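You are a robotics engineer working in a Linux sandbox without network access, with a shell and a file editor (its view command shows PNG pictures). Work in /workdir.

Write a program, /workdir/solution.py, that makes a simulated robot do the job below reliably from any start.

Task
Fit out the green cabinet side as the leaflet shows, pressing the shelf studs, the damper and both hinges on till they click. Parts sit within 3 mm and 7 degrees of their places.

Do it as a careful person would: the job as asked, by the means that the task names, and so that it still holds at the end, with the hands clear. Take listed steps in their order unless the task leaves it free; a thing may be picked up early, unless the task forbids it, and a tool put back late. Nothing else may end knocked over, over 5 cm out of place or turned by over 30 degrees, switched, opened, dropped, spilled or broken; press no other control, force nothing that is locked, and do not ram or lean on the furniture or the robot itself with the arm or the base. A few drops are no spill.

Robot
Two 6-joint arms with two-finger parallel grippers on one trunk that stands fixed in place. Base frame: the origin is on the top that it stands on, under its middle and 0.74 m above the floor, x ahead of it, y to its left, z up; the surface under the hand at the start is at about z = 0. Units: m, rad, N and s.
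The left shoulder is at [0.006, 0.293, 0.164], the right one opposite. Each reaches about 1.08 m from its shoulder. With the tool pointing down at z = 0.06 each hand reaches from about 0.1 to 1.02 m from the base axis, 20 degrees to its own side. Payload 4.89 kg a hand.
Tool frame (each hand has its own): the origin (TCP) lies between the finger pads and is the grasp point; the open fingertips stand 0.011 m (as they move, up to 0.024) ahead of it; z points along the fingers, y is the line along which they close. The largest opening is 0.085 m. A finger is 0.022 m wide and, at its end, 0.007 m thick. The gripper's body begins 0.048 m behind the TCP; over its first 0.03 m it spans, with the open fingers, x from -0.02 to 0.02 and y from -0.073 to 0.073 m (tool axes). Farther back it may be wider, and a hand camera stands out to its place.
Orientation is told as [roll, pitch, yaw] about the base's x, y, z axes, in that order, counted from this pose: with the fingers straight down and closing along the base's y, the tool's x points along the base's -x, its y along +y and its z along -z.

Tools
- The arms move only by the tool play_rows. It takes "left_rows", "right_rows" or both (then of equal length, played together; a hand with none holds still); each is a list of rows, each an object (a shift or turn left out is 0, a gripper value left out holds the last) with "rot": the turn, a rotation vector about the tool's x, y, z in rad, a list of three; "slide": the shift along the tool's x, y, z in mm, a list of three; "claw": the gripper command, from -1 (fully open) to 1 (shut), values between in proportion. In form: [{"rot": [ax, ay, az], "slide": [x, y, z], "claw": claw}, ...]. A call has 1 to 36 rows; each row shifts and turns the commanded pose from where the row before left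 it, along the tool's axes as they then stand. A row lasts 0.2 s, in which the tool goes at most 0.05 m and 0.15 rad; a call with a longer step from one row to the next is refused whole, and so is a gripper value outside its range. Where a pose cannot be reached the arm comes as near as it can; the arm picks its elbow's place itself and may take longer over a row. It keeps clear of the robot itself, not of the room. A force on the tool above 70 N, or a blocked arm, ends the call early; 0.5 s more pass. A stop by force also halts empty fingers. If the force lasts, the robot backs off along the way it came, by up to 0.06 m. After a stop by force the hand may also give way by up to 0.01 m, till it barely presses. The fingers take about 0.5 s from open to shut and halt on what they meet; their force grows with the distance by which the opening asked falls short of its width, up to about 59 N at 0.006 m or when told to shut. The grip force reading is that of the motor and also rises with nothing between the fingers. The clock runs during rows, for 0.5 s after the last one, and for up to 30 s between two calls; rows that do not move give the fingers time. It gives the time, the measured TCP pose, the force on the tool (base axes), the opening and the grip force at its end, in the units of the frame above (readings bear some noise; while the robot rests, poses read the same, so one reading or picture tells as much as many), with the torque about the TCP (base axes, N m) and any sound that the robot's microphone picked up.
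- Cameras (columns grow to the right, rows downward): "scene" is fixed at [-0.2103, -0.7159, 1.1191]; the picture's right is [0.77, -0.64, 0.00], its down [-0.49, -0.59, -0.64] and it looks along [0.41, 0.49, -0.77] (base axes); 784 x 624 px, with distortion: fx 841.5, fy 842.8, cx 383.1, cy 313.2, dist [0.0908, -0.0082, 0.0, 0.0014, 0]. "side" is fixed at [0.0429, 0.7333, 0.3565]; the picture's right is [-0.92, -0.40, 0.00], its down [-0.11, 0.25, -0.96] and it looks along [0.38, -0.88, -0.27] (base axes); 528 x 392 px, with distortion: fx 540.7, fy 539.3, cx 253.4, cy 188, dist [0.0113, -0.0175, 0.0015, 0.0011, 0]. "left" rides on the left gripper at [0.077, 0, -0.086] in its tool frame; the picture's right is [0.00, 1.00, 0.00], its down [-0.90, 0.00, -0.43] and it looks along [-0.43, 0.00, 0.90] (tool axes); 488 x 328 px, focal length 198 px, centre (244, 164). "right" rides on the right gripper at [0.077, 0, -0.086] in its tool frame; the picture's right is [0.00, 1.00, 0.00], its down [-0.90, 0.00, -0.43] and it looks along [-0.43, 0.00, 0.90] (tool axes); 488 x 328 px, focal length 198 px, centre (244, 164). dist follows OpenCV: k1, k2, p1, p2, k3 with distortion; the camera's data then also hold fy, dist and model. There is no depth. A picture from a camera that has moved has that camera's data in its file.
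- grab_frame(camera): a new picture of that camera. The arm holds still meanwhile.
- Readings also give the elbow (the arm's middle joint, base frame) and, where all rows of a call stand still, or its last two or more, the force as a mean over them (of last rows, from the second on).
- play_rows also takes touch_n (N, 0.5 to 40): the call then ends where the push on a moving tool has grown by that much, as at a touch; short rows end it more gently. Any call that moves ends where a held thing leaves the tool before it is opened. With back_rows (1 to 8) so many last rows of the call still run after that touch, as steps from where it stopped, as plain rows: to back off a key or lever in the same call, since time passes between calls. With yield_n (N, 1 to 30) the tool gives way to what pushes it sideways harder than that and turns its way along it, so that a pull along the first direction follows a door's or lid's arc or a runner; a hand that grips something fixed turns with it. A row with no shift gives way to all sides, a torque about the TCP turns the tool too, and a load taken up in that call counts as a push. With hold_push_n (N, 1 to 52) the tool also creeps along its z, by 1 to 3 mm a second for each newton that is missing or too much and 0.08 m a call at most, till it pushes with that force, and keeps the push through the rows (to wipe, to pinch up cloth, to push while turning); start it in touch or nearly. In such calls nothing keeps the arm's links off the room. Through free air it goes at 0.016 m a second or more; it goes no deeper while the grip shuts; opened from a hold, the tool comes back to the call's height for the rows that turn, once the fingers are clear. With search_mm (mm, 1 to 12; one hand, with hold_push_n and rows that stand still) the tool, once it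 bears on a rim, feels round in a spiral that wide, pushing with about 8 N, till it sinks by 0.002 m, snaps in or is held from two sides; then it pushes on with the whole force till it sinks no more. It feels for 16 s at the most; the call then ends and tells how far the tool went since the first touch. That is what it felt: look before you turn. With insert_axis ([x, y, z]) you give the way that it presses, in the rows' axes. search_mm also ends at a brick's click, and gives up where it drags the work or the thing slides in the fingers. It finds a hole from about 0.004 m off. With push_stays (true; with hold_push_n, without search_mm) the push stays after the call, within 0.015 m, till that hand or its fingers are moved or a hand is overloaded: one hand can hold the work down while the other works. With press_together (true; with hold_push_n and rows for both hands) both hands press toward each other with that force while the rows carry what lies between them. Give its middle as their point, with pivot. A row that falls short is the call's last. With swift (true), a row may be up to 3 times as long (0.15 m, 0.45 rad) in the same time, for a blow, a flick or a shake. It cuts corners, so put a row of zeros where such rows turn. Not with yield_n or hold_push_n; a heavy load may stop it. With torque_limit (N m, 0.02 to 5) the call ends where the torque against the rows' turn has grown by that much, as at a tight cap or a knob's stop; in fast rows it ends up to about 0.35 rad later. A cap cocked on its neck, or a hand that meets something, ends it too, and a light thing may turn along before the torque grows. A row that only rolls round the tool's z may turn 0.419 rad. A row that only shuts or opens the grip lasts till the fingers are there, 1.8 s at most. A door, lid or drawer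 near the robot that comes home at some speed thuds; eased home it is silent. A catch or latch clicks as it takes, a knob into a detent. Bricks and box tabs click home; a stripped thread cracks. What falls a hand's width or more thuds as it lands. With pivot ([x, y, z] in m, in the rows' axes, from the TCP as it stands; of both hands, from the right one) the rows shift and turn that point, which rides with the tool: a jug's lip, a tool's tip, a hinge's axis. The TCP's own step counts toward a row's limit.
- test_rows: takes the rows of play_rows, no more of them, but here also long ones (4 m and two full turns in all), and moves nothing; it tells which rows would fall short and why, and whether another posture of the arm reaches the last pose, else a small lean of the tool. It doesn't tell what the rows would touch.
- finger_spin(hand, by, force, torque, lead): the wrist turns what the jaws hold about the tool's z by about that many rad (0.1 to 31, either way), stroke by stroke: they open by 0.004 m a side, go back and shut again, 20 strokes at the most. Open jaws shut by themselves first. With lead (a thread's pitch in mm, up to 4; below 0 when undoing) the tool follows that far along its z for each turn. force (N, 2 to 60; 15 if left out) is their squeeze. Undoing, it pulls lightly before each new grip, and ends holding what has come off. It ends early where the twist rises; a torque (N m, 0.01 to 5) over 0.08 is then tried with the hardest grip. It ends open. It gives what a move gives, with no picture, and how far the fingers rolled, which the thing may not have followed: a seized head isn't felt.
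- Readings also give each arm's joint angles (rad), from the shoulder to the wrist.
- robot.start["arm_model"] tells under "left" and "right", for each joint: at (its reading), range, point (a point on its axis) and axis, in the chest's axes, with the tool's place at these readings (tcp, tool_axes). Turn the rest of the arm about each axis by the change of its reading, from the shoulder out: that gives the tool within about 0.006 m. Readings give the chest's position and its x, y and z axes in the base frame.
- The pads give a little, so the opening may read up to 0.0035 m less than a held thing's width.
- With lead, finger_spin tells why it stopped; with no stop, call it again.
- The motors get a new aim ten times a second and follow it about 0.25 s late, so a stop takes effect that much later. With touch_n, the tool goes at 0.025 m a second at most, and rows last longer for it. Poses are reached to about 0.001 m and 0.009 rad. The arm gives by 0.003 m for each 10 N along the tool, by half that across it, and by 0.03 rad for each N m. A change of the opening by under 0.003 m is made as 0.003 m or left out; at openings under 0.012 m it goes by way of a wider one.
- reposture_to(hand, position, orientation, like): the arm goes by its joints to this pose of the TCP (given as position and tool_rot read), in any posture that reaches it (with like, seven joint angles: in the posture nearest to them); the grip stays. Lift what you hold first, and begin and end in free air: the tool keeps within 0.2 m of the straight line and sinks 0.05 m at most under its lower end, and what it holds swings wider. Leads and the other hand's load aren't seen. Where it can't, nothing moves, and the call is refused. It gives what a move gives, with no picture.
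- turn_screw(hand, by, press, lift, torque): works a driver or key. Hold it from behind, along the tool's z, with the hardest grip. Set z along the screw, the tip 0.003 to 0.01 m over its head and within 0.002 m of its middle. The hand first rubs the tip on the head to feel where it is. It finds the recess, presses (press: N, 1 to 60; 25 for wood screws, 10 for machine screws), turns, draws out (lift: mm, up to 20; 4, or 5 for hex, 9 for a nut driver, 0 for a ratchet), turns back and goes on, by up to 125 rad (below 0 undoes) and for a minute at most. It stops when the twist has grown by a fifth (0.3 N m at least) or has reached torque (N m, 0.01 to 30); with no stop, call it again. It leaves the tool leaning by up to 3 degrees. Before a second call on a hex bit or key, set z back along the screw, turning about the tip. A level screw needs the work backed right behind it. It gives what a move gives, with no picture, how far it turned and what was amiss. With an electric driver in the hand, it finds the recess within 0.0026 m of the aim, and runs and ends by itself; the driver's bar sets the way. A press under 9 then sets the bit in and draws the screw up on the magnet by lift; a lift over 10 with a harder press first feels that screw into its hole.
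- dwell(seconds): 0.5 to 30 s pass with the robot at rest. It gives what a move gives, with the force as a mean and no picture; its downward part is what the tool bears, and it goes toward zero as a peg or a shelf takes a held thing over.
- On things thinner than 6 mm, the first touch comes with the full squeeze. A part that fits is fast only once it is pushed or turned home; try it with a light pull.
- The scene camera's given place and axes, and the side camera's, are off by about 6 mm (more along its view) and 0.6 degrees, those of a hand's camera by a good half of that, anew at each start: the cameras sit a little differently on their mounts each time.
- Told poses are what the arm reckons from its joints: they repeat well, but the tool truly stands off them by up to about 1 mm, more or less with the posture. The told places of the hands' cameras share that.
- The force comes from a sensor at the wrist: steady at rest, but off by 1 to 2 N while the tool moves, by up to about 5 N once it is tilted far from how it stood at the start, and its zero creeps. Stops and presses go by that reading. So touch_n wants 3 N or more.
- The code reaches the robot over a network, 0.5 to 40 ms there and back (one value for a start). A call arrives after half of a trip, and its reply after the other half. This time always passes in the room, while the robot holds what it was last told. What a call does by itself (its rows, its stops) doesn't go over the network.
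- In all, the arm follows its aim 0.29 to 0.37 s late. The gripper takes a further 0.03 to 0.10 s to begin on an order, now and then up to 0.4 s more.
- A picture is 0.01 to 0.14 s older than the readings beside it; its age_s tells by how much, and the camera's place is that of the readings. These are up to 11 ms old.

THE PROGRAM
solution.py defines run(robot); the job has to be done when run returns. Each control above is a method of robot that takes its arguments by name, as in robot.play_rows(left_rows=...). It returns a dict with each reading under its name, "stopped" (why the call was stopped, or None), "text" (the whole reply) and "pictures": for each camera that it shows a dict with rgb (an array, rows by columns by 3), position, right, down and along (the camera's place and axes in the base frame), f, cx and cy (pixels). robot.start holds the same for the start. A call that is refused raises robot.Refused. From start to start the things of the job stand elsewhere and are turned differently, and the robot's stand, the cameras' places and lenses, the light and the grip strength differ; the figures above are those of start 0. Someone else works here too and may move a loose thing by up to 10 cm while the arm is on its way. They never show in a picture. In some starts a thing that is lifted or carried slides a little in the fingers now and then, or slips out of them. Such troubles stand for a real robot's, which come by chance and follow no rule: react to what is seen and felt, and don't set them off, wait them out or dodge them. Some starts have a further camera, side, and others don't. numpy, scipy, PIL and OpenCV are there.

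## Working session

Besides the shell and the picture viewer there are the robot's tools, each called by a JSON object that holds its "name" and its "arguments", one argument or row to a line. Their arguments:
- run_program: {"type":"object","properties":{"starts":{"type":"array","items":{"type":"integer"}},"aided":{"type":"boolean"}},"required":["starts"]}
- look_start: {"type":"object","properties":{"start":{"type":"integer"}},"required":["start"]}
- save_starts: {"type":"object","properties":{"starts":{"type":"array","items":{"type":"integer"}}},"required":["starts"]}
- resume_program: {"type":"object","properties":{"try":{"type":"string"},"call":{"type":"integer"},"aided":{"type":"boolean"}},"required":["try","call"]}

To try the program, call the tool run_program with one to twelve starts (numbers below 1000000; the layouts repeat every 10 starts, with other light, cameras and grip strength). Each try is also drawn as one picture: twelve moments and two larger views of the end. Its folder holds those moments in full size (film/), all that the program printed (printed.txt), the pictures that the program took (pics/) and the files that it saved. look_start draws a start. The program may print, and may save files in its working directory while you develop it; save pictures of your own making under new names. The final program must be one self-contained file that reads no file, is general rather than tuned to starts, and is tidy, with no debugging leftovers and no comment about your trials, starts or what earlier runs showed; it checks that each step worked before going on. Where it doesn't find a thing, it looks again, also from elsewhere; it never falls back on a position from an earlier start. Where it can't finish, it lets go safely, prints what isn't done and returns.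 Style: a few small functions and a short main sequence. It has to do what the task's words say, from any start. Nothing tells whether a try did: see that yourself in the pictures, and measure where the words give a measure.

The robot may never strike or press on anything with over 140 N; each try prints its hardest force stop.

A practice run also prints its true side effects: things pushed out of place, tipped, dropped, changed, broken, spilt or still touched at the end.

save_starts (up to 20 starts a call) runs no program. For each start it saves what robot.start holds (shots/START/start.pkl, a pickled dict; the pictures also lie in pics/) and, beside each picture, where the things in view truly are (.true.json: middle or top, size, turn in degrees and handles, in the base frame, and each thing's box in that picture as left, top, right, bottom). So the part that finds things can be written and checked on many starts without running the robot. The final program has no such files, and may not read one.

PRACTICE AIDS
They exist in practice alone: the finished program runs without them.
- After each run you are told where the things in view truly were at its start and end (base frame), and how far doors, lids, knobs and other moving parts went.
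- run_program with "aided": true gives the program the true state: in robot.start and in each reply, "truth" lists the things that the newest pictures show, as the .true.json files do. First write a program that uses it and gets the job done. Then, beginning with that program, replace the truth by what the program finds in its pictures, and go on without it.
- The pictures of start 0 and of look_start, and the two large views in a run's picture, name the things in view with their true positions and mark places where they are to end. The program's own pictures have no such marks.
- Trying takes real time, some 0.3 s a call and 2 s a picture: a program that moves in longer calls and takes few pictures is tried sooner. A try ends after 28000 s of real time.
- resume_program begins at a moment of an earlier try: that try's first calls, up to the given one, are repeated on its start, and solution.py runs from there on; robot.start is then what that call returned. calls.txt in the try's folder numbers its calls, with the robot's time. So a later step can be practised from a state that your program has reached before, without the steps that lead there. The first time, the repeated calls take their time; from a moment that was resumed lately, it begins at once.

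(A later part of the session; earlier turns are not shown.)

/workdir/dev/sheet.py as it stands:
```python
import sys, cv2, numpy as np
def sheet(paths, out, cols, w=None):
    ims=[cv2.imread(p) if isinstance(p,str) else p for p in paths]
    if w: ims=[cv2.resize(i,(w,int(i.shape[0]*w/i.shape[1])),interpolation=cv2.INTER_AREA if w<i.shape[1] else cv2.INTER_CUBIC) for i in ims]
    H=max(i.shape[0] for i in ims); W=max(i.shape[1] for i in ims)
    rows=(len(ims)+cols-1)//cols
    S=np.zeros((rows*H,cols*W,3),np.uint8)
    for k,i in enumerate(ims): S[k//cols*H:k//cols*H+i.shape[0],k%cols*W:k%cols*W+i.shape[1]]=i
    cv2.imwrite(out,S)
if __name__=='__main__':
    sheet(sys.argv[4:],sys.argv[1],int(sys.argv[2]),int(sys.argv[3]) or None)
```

View /workdir/view/a.png

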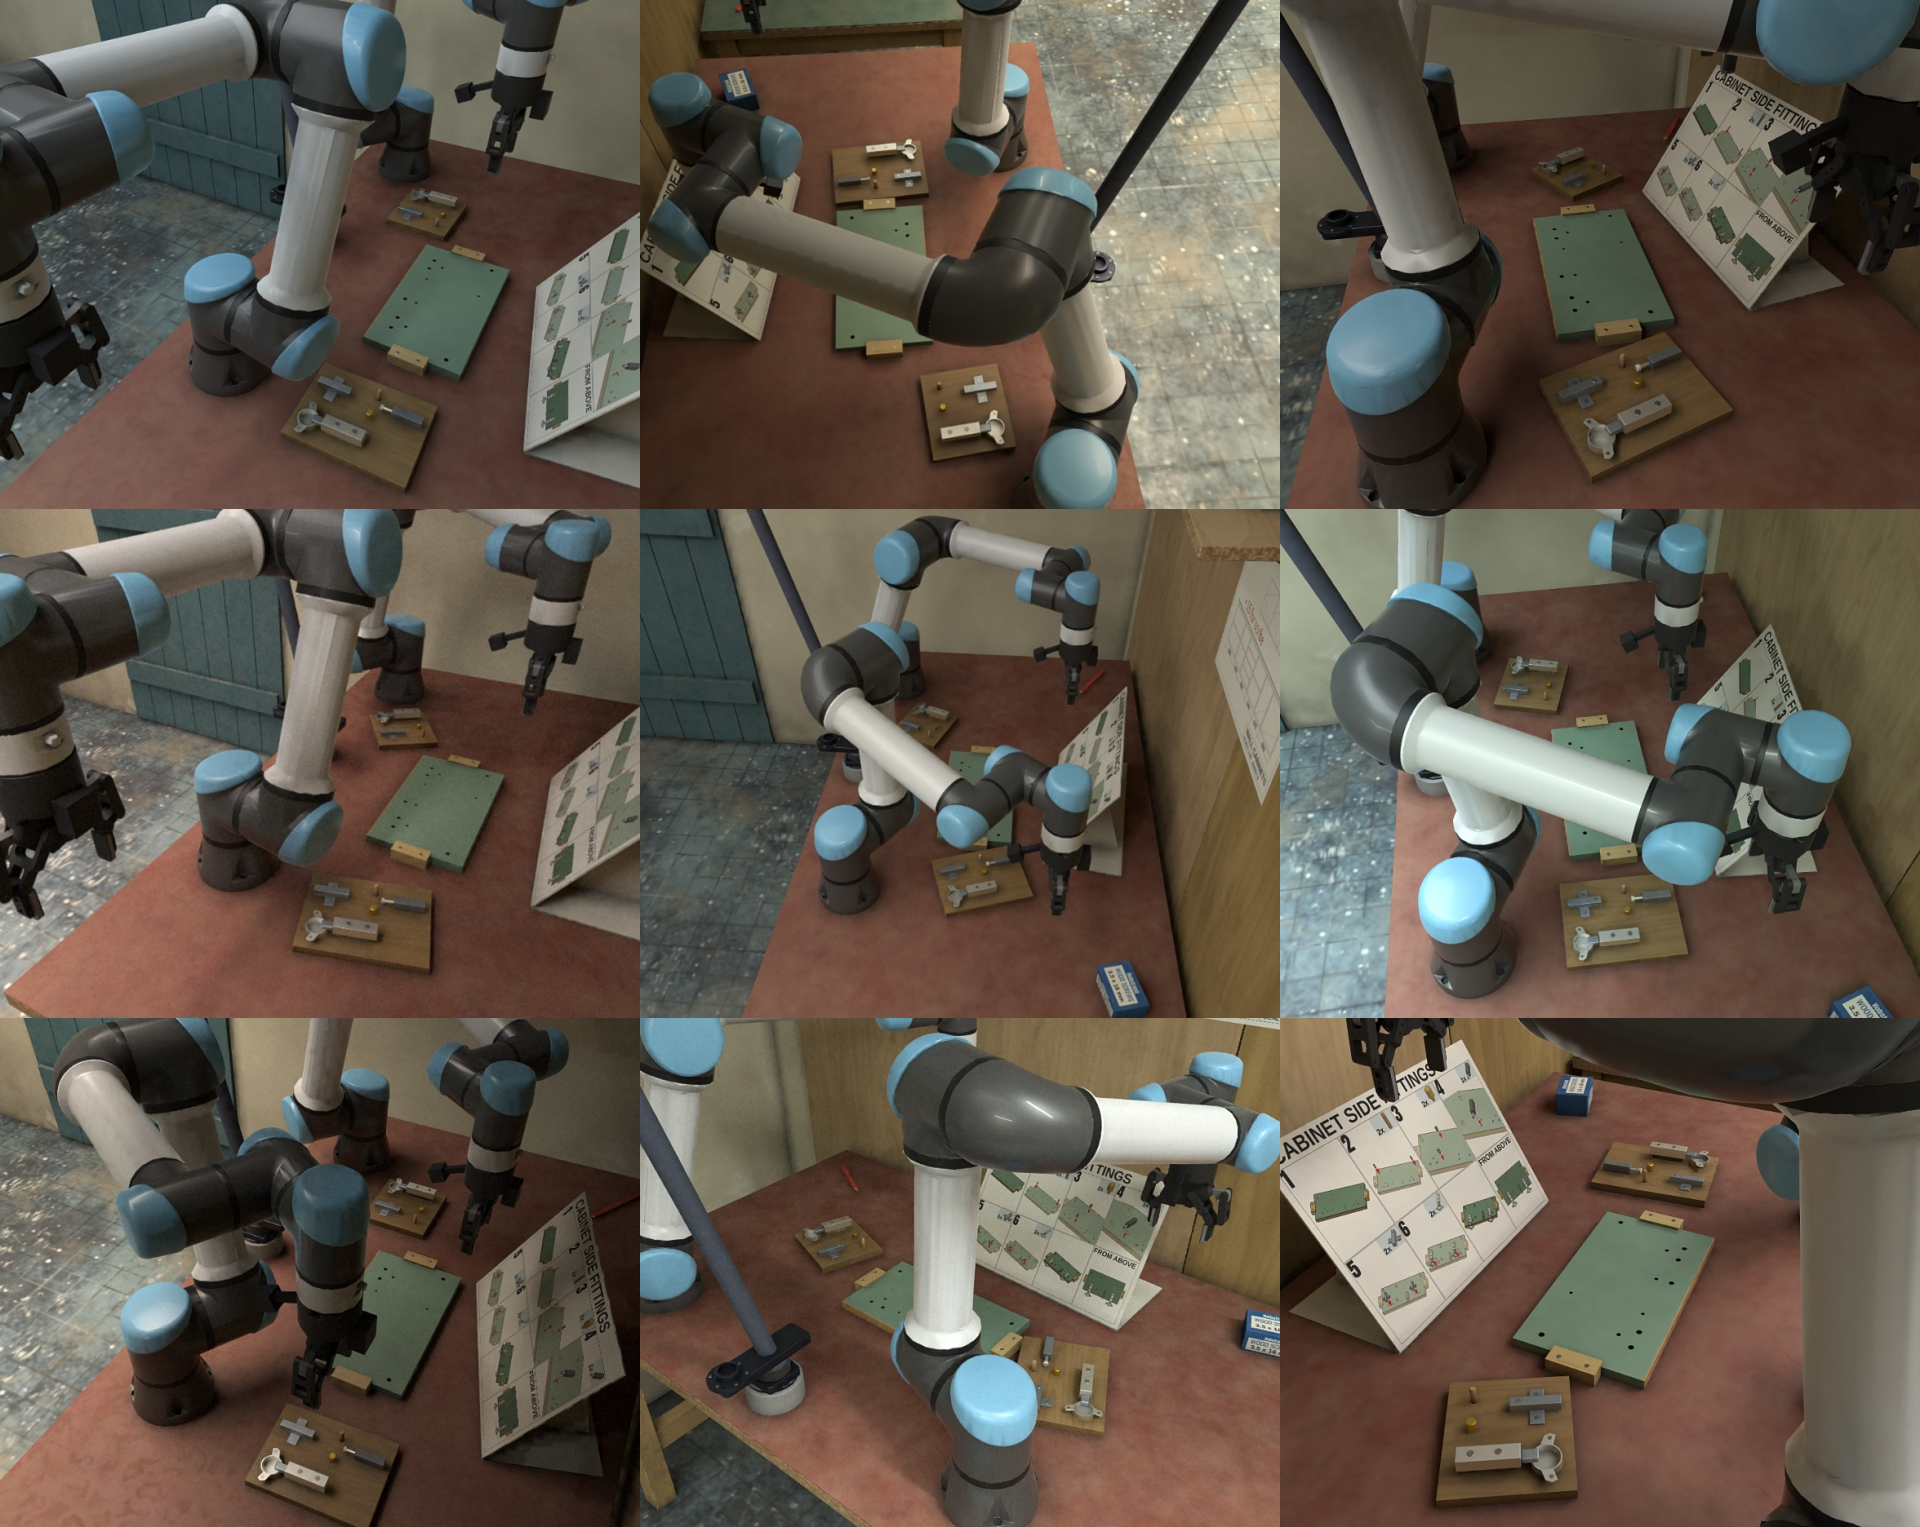

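```bash
cd /workdir; cat > dev/lib0.py <<'E'
import numpy as np, cv2, pickle
from scipy.spatial.transform import Rotation as Rot
DOWN=np.diag([-1.,1.,-1.])
def ori(yaw=0,pitch=0,roll=0): return Rot.from_euler('xyz',[roll,pitch,yaw]).as_matrix()@DOWN
class Bot:
    def __init__(s,robot):
        s.r=robot; s.last=robot.start; s.n=0
    def pose(s,h):
        return np.array(s.last[h+'_position']), Rot.from_euler('xyz',s.last[h+'_tool_rot']).as_matrix()@DOWN
    def rows(s,h,p,R,step=0.045,turn=0.14):
        p0,R0=s.pose(h)
        rv=Rot.from_matrix(R0.T@R).as_rotvec()
        n=max(1,int(np.ceil(max(np.linalg.norm(p-p0)/step,np.linalg.norm(rv)/turn))))
        out=[]
        for i in range(n):
            Ri=R0@Rot.from_rotvec(rv*i/n).as_matrix()
            out.append(dict(rot=(rv/n).tolist(),slide=(Ri.T@(p-p0)/n*1000).tolist()))
        return out
    def play(s,h,rows,**k):
        s.last=s.r.play_rows(**{h+'_rows':rows},**k)
        if s.last['stopped']: print('STOP',s.last['stopped'])
        return s.last
    def move(s,h,p,R,**k):
        p=np.array(p,float)
        rows=s.rows(h,p,R)
        for i in range(0,len(rows),36): s.play(h,rows[i:i+36],**k)
        q,Q=s.pose(h)
        print('move',h,p.round(4),'err',((q-p)*1000).round(1),Rot.from_matrix(Q.T@R).as_rotvec().round(4),s.last['time_s'])
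    def grab(s,c,name):
        r=s.r.grab_frame(camera=c)
        pickle.dump(r,open(f'{name}.pkl','wb'))
        return r
E
cat dev/lib0.py > solution.py; cat >> solution.py <<'E'
def run(robot):
    b=Bot(robot)
    print(robot.start.get('truth'))
    b.move('right',[0.42,-0.45,0.25],ori())
    print(b.last['text'], list(b.last), list(b.last['pictures']))
    b.move('left',[0.40,-0.05,0.32],ori())
    b.grab('left','panel_high')
    b.move('left',[0.48,-0.05,0.25],ori(pitch=-0.55))
    r=b.grab('left','leaf_all')
    print(r['text'],list(r))
    # leaflet plane: bottom x=0.565,z=0 ; top x~0.735,z=0.265
    n=np.array([-0.84,0,0.54]); R=ori(pitch=-0.55)
    for i,(y,z) in enumerate([(0.06,0.18),(-0.05,0.18),(-0.16,0.18),(-0.16,0.08),(-0.05,0.08),(0.06,0.08)]):
        c=np.array([0.565+z*0.64,y,z])+n*0.15
        b.move('left',c-R@np.array([0.077,0,-0.086]),R)
        b.grab('left',f'leaf{i}')
    b.move('left',[0.40,-0.05,0.2],ori())
    b.grab('left','panel_mid')
    b.move('left',[0.37,0.0,0.08],ori())
    b.grab('left','panel_l')
    b.move('left',[0.37,-0.16,0.08],ori())
    b.grab('left','panel_r')
    b.move('left',[0.37,0.227,0.12],ori(yaw=0.49))
    b.grab('left','board_l')
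    b.move('right',[0.41,-0.424,0.12],ori(yaw=0.12))
    b.grab('right','board_r')
    b.move('right',[0.44,-0.424,0.065],ori(yaw=0.12))
    b.grab('right','board_r2')
    b.move('right',[0.41,-0.40,0.065],ori(yaw=0.12+1.57))
    b.grab('right','board_r3')
    b.move('right',[0.41,-0.44,0.065],ori(yaw=0.12))
    b.move('right',[0.41,-0.44,0.065],ori(yaw=0.12-1.57))
    b.grab('right','board_r4')
E
```

```text
(no output)
```

{"name": "run_program", "arguments": {
  "starts": [0],
  "aided": true
}}

```text
start 0: the program ran to its end; ended at 31 s after 34 calls; force stops 0; side effects: none; picture: runs/003_start0/film.png
truly, at the start (base frame, m): hinge plate middle [0.357, 0.182, 0.018], turned -62.0 degrees; beech dowel middle [0.431, 0.203, 0.022], turned -62.0 degrees; hinge plate middle [0.344, -0.398, 0.018], turned -83.0 degrees; beech dowel middle [0.417, -0.373, 0.022], turned -83.0 degrees; cabinet hinge middle [0.345, 0.266, 0.03], turned -62.0 degrees; shelf stud middle [0.411, 0.24, 0.019], turned -62.0 degrees; cabinet hinge middle [0.382, -0.474, 0.03], turned -83.0 degrees; shelf stud middle [0.421, -0.415, 0.019], turned -83.0 degrees; door damper middle [0.466, -0.388, 0.02], turned -83.0 degrees; leaflet middle [0.659, -0.049, 0.133], turned -92.0 degrees; fittings board middle [0.41, -0.424, 0.018], turned -83.0 degrees; fittings board middle [0.369, 0.227, 0.018], turned -62.0 degrees
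truly, at the end (base frame, m): hinge plate middle [0.357, 0.182, 0.018], turned -62.0 degrees; beech dowel middle [0.431, 0.203, 0.022], turned -62.0 degrees; hinge plate middle [0.344, -0.398, 0.018], turned -83.0 degrees; beech dowel middle [0.417, -0.373, 0.022], turned -83.0 degrees; cabinet hinge middle [0.345, 0.266, 0.03], turned -62.0 degrees; shelf stud middle [0.411, 0.24, 0.019], turned -62.0 degrees; cabinet hinge middle [0.382, -0.474, 0.03], turned -83.0 degrees; shelf stud middle [0.421, -0.415, 0.019], turned -83.0 degrees; door damper middle [0.466, -0.388, 0.02], turned -83.0 degrees; fittings board middle [0.41, -0.424, 0.018], turned -83.0 degrees; fittings board middle [0.369, 0.227, 0.018], turned -62.0 degrees; screw box middle [0.68, -0.64, 0.024], turned -73.0 degrees; leaflet middle [0.659, -0.049, 0.133], turned -92.0 degrees; carpenter pencil middle [0.675, 0.491, 0.004], turned -121.0 degrees
idth: 0.0853
left_gripper_force: 0.1
left_joint angles: [0.405, 0.255, 0.0, 1.353, 1.607, 1.571, 0.407]
left_elbow: [0.156, 0.3709, 0.5749]
right_position: [0.4205, -0.4495, 0.2498]
right_tool_rot: [0.003, 0.0, 0.0]
right_wrist_force: [0.8, 0.7, 0.9]
right_moment: [-0.09, 0.15, 0.01]
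right_gripper_width: 0.0853
right_gripper_force: 0.0
right_joint angles: [-0.464, -0.36, 0.0, 2.11, 1.749, 1.567, -0.464]
right_elbow: [-0.0709, -0.347, 0.5619]
right joints allow a turn about the tool's z of: [3.491, -2.443]
chest position: [0.0001, 0.0001, 0.1639]
chest axes: [[1.0, 0.0, 0.0], [0.0, 1.0, 0.0], [0.0, 0.0, 1.0]] ['stopped', 'text', 'time_s', 'left_position', 'left_tool_rot', 'left_wrist_force', 'left_moment', 'left_gripper_width', 'left_gripper_force', 'left_joint angles', 'left_elbow', 'right_position', 'right_tool_rot', 'right_wrist_force', 'right_moment', 'right_gripper_width', 'right_gripper_force', 'right_joint angles', 'right_elbow', "right joints allow a turn about the tool's z of", 'chest position', 'chest axes', 'truth', 'pictures'] []
move left [ 0.4  -0.05  0.32] err [-0.3 -0.5  0.3] [0.002 0.002 0.002] 2.9
move left [ 0.48 -0.05  0.25] err [ 0.5  0.6 -0.2] [-0.0034 -0.009   0.0026] 4.3
taken ['stopped', 'text', 'taken', 'truth', 'pictures']
move left [0.6648 0.06   0.2279] err [ 0.5 -0.5  1. ] [ 0.0014  0.003  -0.0026] 5.9
move left [ 0.6648 -0.05    0.2279] err [-0.9 -0.6 -0. ] [ 0.0069  0.007  -0.0017] 7.2
move left [ 0.6648 -0.16    0.2279] err [-0.8  0.4  0.9] [-0.005 -0.004  0.   ] 8.5
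move left [ 0.6008 -0.16    0.1279] err [0.5 0.1 0.2] [-0.007 -0.002  0.   ] 9.8
move left [ 0.6008 -0.05    0.1279] err [ 0.2 -0.5  0.5] [-0.0036  0.003  -0.0026] 11.0
move left [0.6008 0.06   0.1279] err [-1.3  0.5 -0.1] [-0.0004  0.003   0.0043] 12.2
move left [ 0.4  -0.05  0.2 ] err [ 0.5 -1.8  0.7] [0.009 0.002 0.002] 14.1
move left [0.37 0.   0.08] err [-0.3 -0.6 -0.8] [-0.003 -0.005  0.002] 15.4
move left [ 0.37 -0.16  0.08] err [-0.1 -0.3 -0.1] [ 0.004 -0.     0.002] 16.8
move left [0.37  0.227 0.12 ] err [ 0.7  0.6 -1.3] [-0.002 -0.004 -0.003] 19.2
move right [ 0.41  -0.424  0.12 ] err [-0.3 -0.6 -0.3] [-0.     0.005 -0.   ] 20.5
move right [ 0.44  -0.424  0.065] err [ 0.7  0.6 -0.4] [ 0.    -0.005 -0.   ] 21.5
move right [ 0.41  -0.4    0.065] err [-0.1 -0.1  0.4] [-0.004 -0.002  0.003] 24.6
move right [ 0.41  -0.44   0.065] err [ 0.1 -0.2 -0.2] [0.    0.003 0.001] 27.6
move right [ 0.41  -0.44   0.065] err [ 0.  -0.3 -0.5] [ 0.    -0.002 -0.002] 30.6
```

```bash
cd /workdir; ls runs/003_start0 runs/003_start0/pics runs/003_start0/film; cat runs/003_start0/calls.txt | cut -c1-200 | head; head -c 1500 runs/003_start0/printed.txt; python3 - <<'E'
import pickle,cv2,sys
sys.path.insert(0,'dev')
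from sheet import sheet
import glob
def im(n):
    f=glob.glob(f'runs/003_start0/**/{n}.pkl',recursive=True)[0]
    r=pickle.load(open(f,'rb')); p=list(r['pictures'].values())[0]
    return cv2.rotate(p['rgb'][:,:,::-1].copy(),cv2.ROTATE_180)
sheet([im(f'leaf{i}') for i in (0,2,5,3)],'view/a.png',2,976)
sheet([im(n) for n in ('leaf_all','panel_mid','panel_l','panel_r')],'view/b.png',2,976)
sheet([im(n) for n in ('board_l','board_r2','board_r3','board_r4')],'view/c.png',2,976)
E
```

```text
runs/003_start0:
board_l.pkl
board_r.pkl
board_r2.pkl
board_r3.pkl
board_r4.pkl
calls.txt
film
film.png
leaf0.pkl
leaf1.pkl
leaf2.pkl
leaf3.pkl
leaf4.pkl
leaf5.pkl
leaf_all.pkl
panel_high.pkl
panel_l.pkl
panel_mid.pkl
panel_r.pkl
pics
printed.txt
solution.py

runs/003_start0/film:
00_0s.png
01_6s.png
02_6s.png
03_11s.png
04_11s.png
05_17s.png
06_17s.png
07_25s.png
08_25s.png
09_31s.png
10_31s.png
11_31s.png

runs/003_start0/pics:
000_left.json
000_left.png
000_right.json
000_right.png
000_scene.json
000_scene.png
000_side.json
000_side.png
003_left.json
003_left.png
005_left.json
005_left.png
008_left.json
008_left.png
010_left.json
010_left.png
012_left.json
012_left.png
014_left.json
014_left.png
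017_left.json
017_left.png
019_left.json
019_left.png
021_left.json
021_left.png
023_left.json
023_left.png
026_left.json
026_left.png
028_left.json
028_left.png
030_right.json
030_right.png
032_right.json
032_right.png
035_right.json
035_right.png
039_right.json
039_right.png
1 1.2 s play_rows
2 2.9 s play_rows
3 2.9 s grab_frame
4 4.3 s play_rows
5 4.3 s grab_frame
6 5.9 s play_rows
7 6.0 s grab_frame
8 7.2 s play_rows
9 7.2 s grab_frame
10 8.5 s play_rows
[{'name': 'hinge plate', 'centre': [0.357, 0.182, 0.018], 'size': [0.054, 0.062, 0.024], 'yaw': -62.0, 'tilt': 0, 'foot_top_z': [0.006, 0.03]}, {'name': 'beech dowel', 'centre': [0.431, 0.203, 0.022], 'size': [0.008, 0.008, 0.035], 'yaw': -62.0, 'tilt': 0, 'foot_top_z': [0.004, 0.039]}, {'name': 'hinge plate', 'centre': [0.344, -0.398, 0.018], 'size': [0.054, 0.062, 0.024], 'yaw': -83.0, 'tilt': 0, 'foot_top_z': [0.006, 0.03]}, {'name': 'beech dowel', 'centre': [0.417, -0.373, 0.022], 'size': [0.008, 0.008, 0.035], 'yaw': -83.0, 'tilt': 0, 'foot_top_z': [0.004, 0.039]}, {'name': 'cabinet hinge', 'centre': [0.345, 0.266, 0.03], 'size': [0.064, 0.116, 0.027], 'yaw': -62.0, 'tilt': 0, 'foot_top_z': [0.016, 0.043]}, {'name': 'shelf stud', 'centre': [0.411, 0.24, 0.019], 'size': [0.012, 0.012, 0.023], 'yaw': -62.0, 'tilt': 0, 'foot_top_z': [0.007, 0.03]}, {'name': 'cabinet hinge', 'centre': [0.382, -0.474, 0.03], 'size': [0.064, 0.116, 0.027], 'yaw': -83.0, 'tilt': 0, 'foot_top_z': [0.016, 0.043]}, {'name': 'shelf stud', 'centre': [0.421, -0.415, 0.019], 'size': [0.012, 0.012, 0.023], 'yaw': -83.0, 'tilt': 0, 'foot_top_z': [0.007, 0.03]}, {'name': 'door damper', 'centre': [0.466, -0.388, 0.02], 'size': [0.016, 0.073, 0.027], 'yaw': -83.0, 'tilt': 0, 'foot_top_z': [0.006, 0.033]}, {'name': 'leaflet', 'centre': [0.659, -0.049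, 0.133], 'size': [0.42, 0.193, 0.265], 'yaw': -92.0, 'tilt': 0, 'foot_top_z': [0.0, 0.265]}, {'name': 'fittings board', 'centre': [0.41, -0.424, 0.018], 'size'
```

View /workdir/view/a.png

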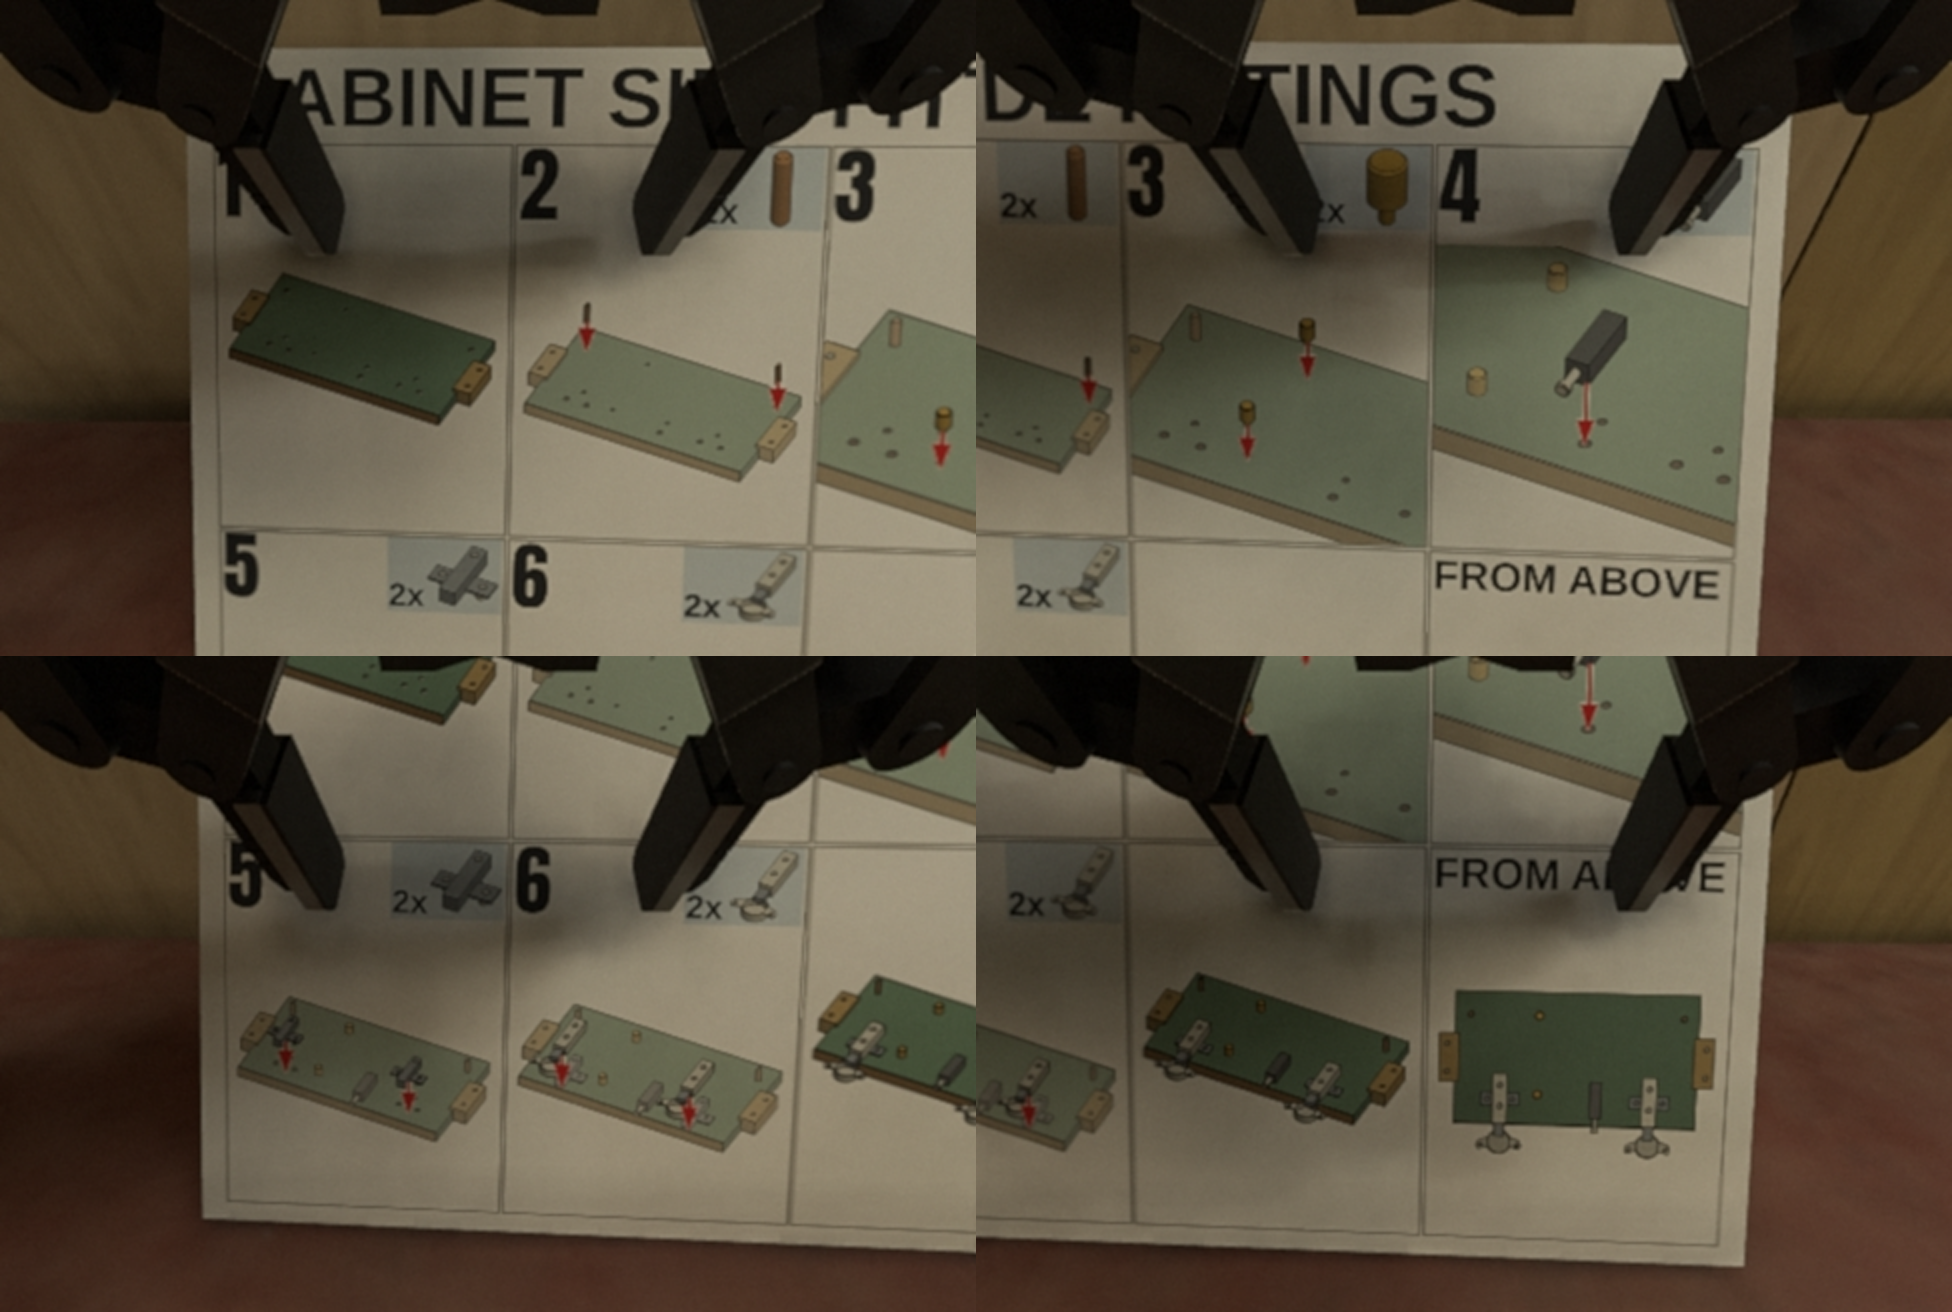

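View /workdir/view/b.png

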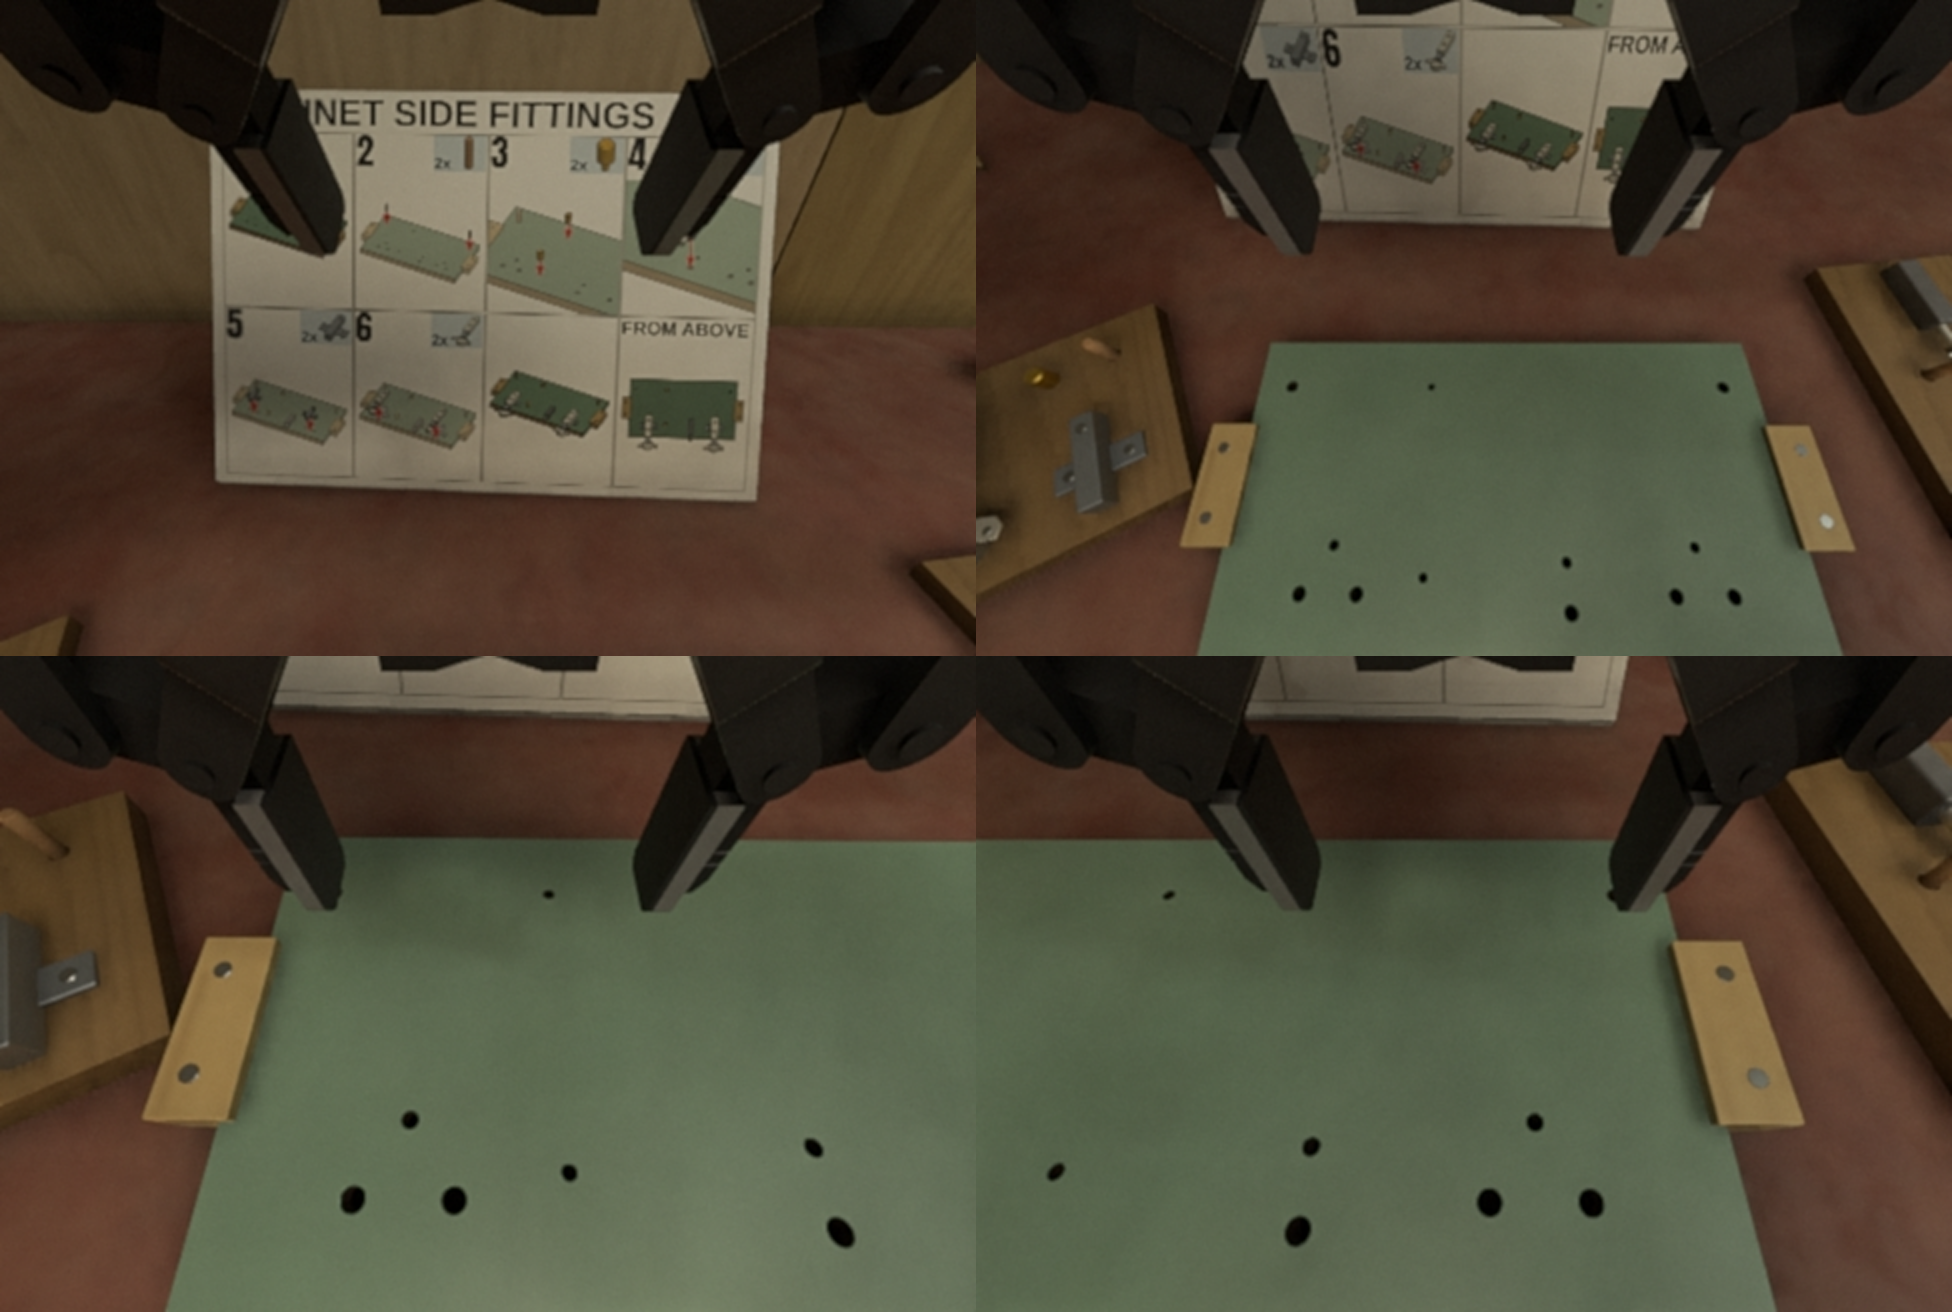

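View /workdir/view/c.png

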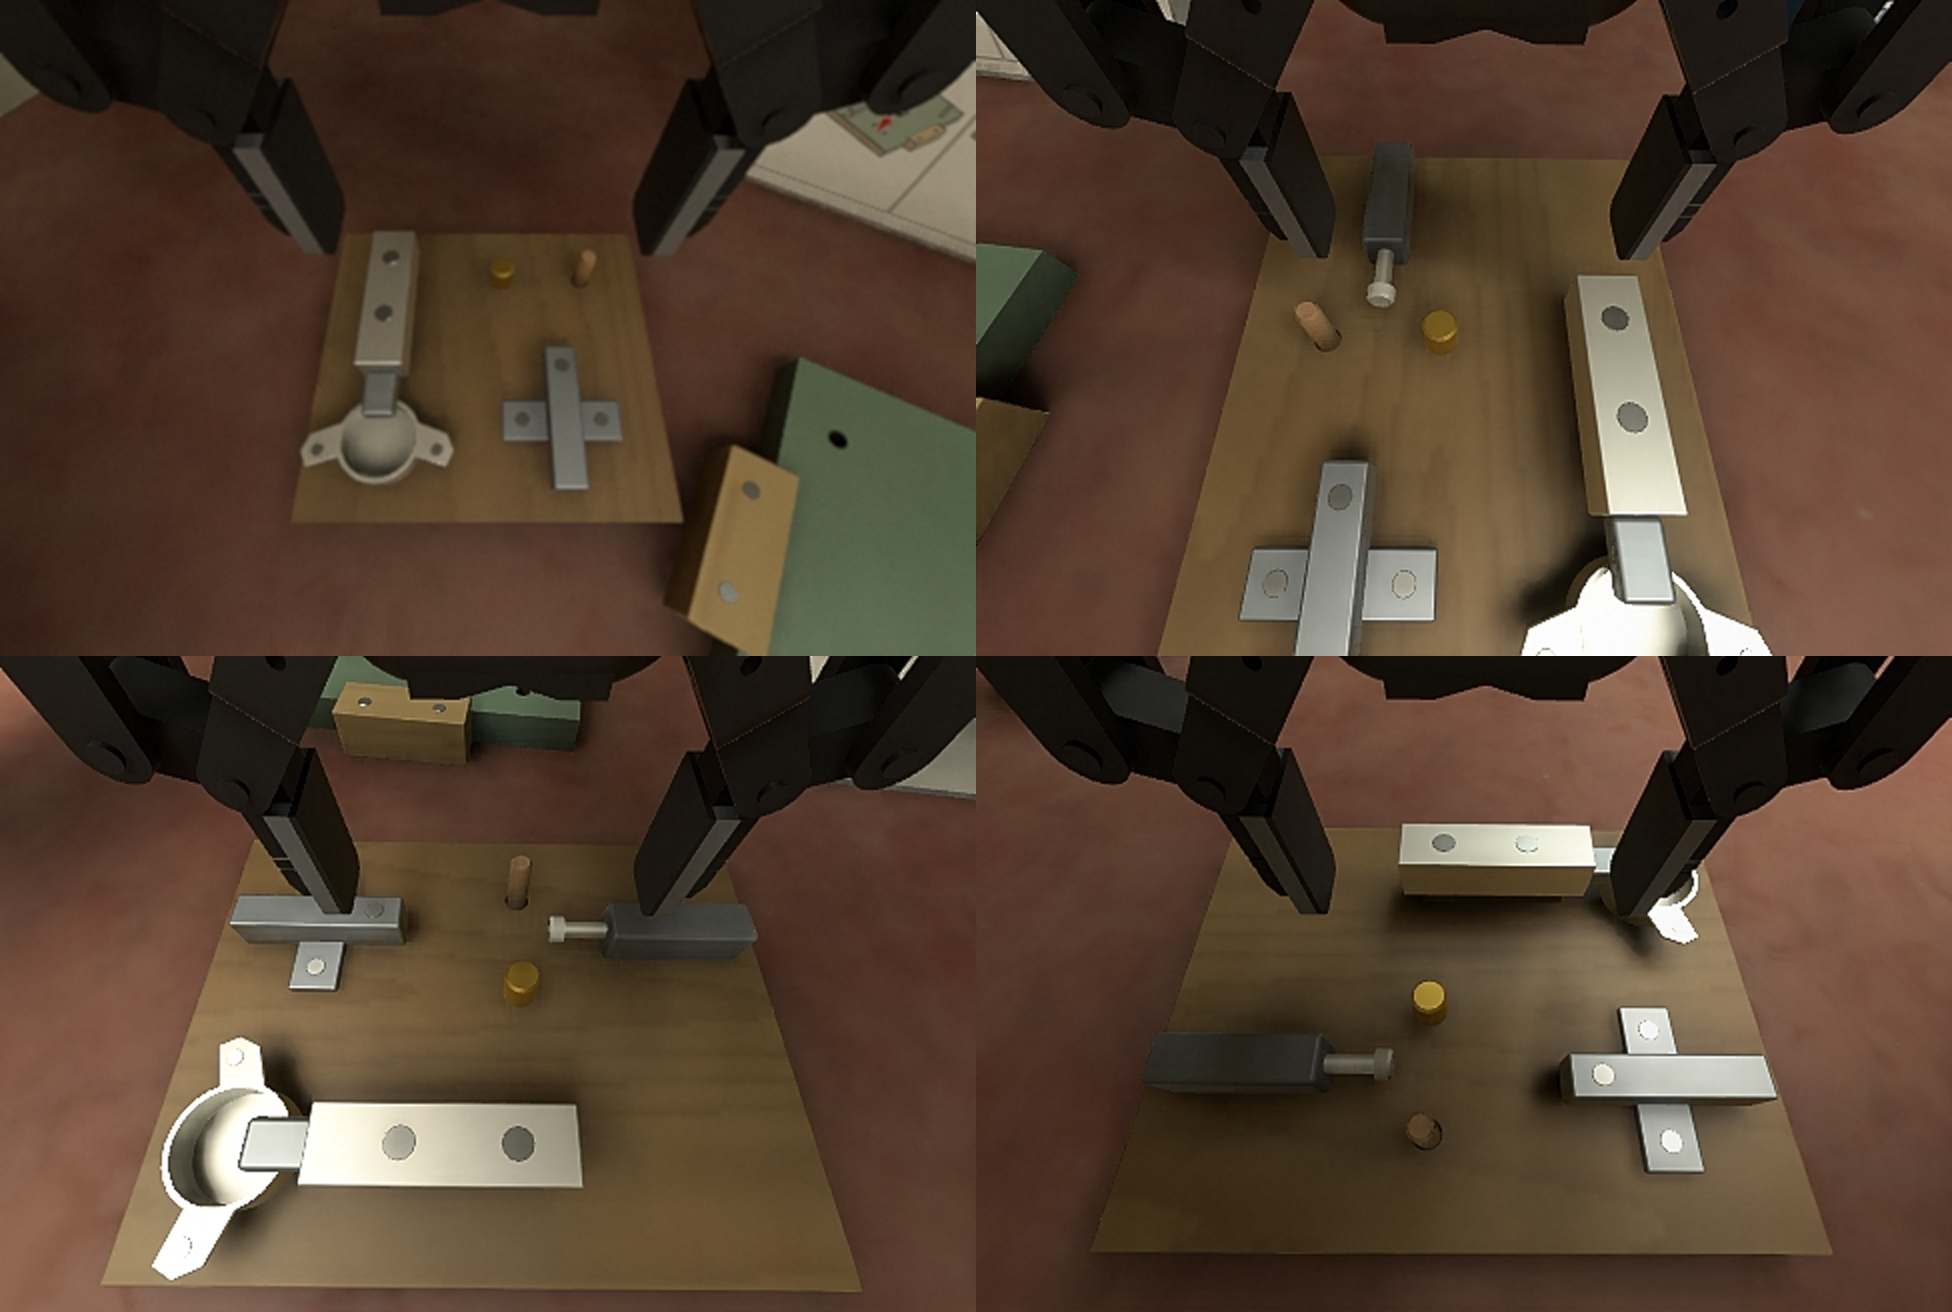

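```bash
cd /workdir; cat dev/lib0.py > solution.py; cat >> solution.py <<'E'
def run(robot):
    b=Bot(robot)
    b.move('left',[0.40,0.35,0.3],ori())
    b.move('right',[0.37,-0.1,0.2],ori())
    def show(t):
        l=b.last; print(t,l['time_s'],l['right_position'],l['right_tool_rot'],l['right_wrist_force'],l['right_gripper_width'],l['right_gripper_force'])
    show('arr')
    for i in range(3): b.play('right',[{}]); show('zero')
    for i in range(5): b.play('right',[dict(slide=[0.3,0,0])]); show('x.3')
    for i in range(5): b.play('right',[dict(slide=[-0.3,0,0])]); show('x-.3')
    for i in range(4): b.play('right',[dict(slide=[0,0.3,0])]); show('y.3')
    for i in range(4): b.play('right',[dict(slide=[0,-0.3,0])]); show('y-.3')
    for i in range(4): b.play('right',[dict(slide=[0,0,20])]); show('z20')
    for i in range(4): b.play('right',[dict(slide=[0,0,-20])]); show('z-20')
    for i in range(3):
        b.play('right',[dict(slide=[0,40,0])]*3); show('y120')
        b.play('right',[dict(slide=[0,-40,0])]*3); show('y-120')
    for c in (-0.5,0,0.3,0.5,0.7,1,-1):
        b.play('right',[dict(claw=c)]); show(f'claw{c}')
    k=0
    for (x,y,z,yaw,pi,ro) in [(0.37,-0.08,0.2,0,0,0),(0.35,-0.08,0.13,0,0,0),(0.37,-0.08,0.13,1.3,0,0),(0.37,-0.08,0.13,-1.3,0,0),(0.33,-0.17,0.06,0,0,0),(0.33,0.02,0.06,0,0,0),(0.33,-0.17,0.06,1.0,0,0),(0.33,-0.17,0.06,-1.0,0,0),(0.36,-0.08,0.15,0,0.4,0),(0.33,-0.15,0.13,0,0,0.4),(0.33,-0.0,0.13,0,0,-0.4),(0.45,-0.21,0.06,0,0,0),(0.45,0.03,0.07,0,0,0)]:
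        b.move('right',[x,y,z],ori(yaw,pi,ro)); b.play('right',[{}]); show('cal'); b.grab('right',f'cal{k:02d}'); k+=1
    k=0
    for (x,y,z,yaw,pi) in [(0.38,-0.424,0.12,0.12,0),(0.37,-0.41,0.06,0.12,0),(0.39,-0.47,0.065,0.12,0),(0.48,-0.39,0.06,0.12,0),(0.45,-0.37,0.06,1.69,0),(0.36,-0.38,0.065,1.69,0),(0.38,-0.46,0.065,1.69,0),(0.39,-0.42,0.07,0.9,0),(0.39,-0.44,0.07,-0.7,0),(0.38,-0.49,0.065,-1.45,0),(0.35,-0.42,0.065,-1.45,0),(0.45,-0.42,0.065,-1.45,0)]:
        b.move('right',[x,y,z],ori(yaw,pi)); b.play('right',[{}]); b.grab('right',f'brd{k:02d}'); k+=1
E
```

```text
(no output)
```

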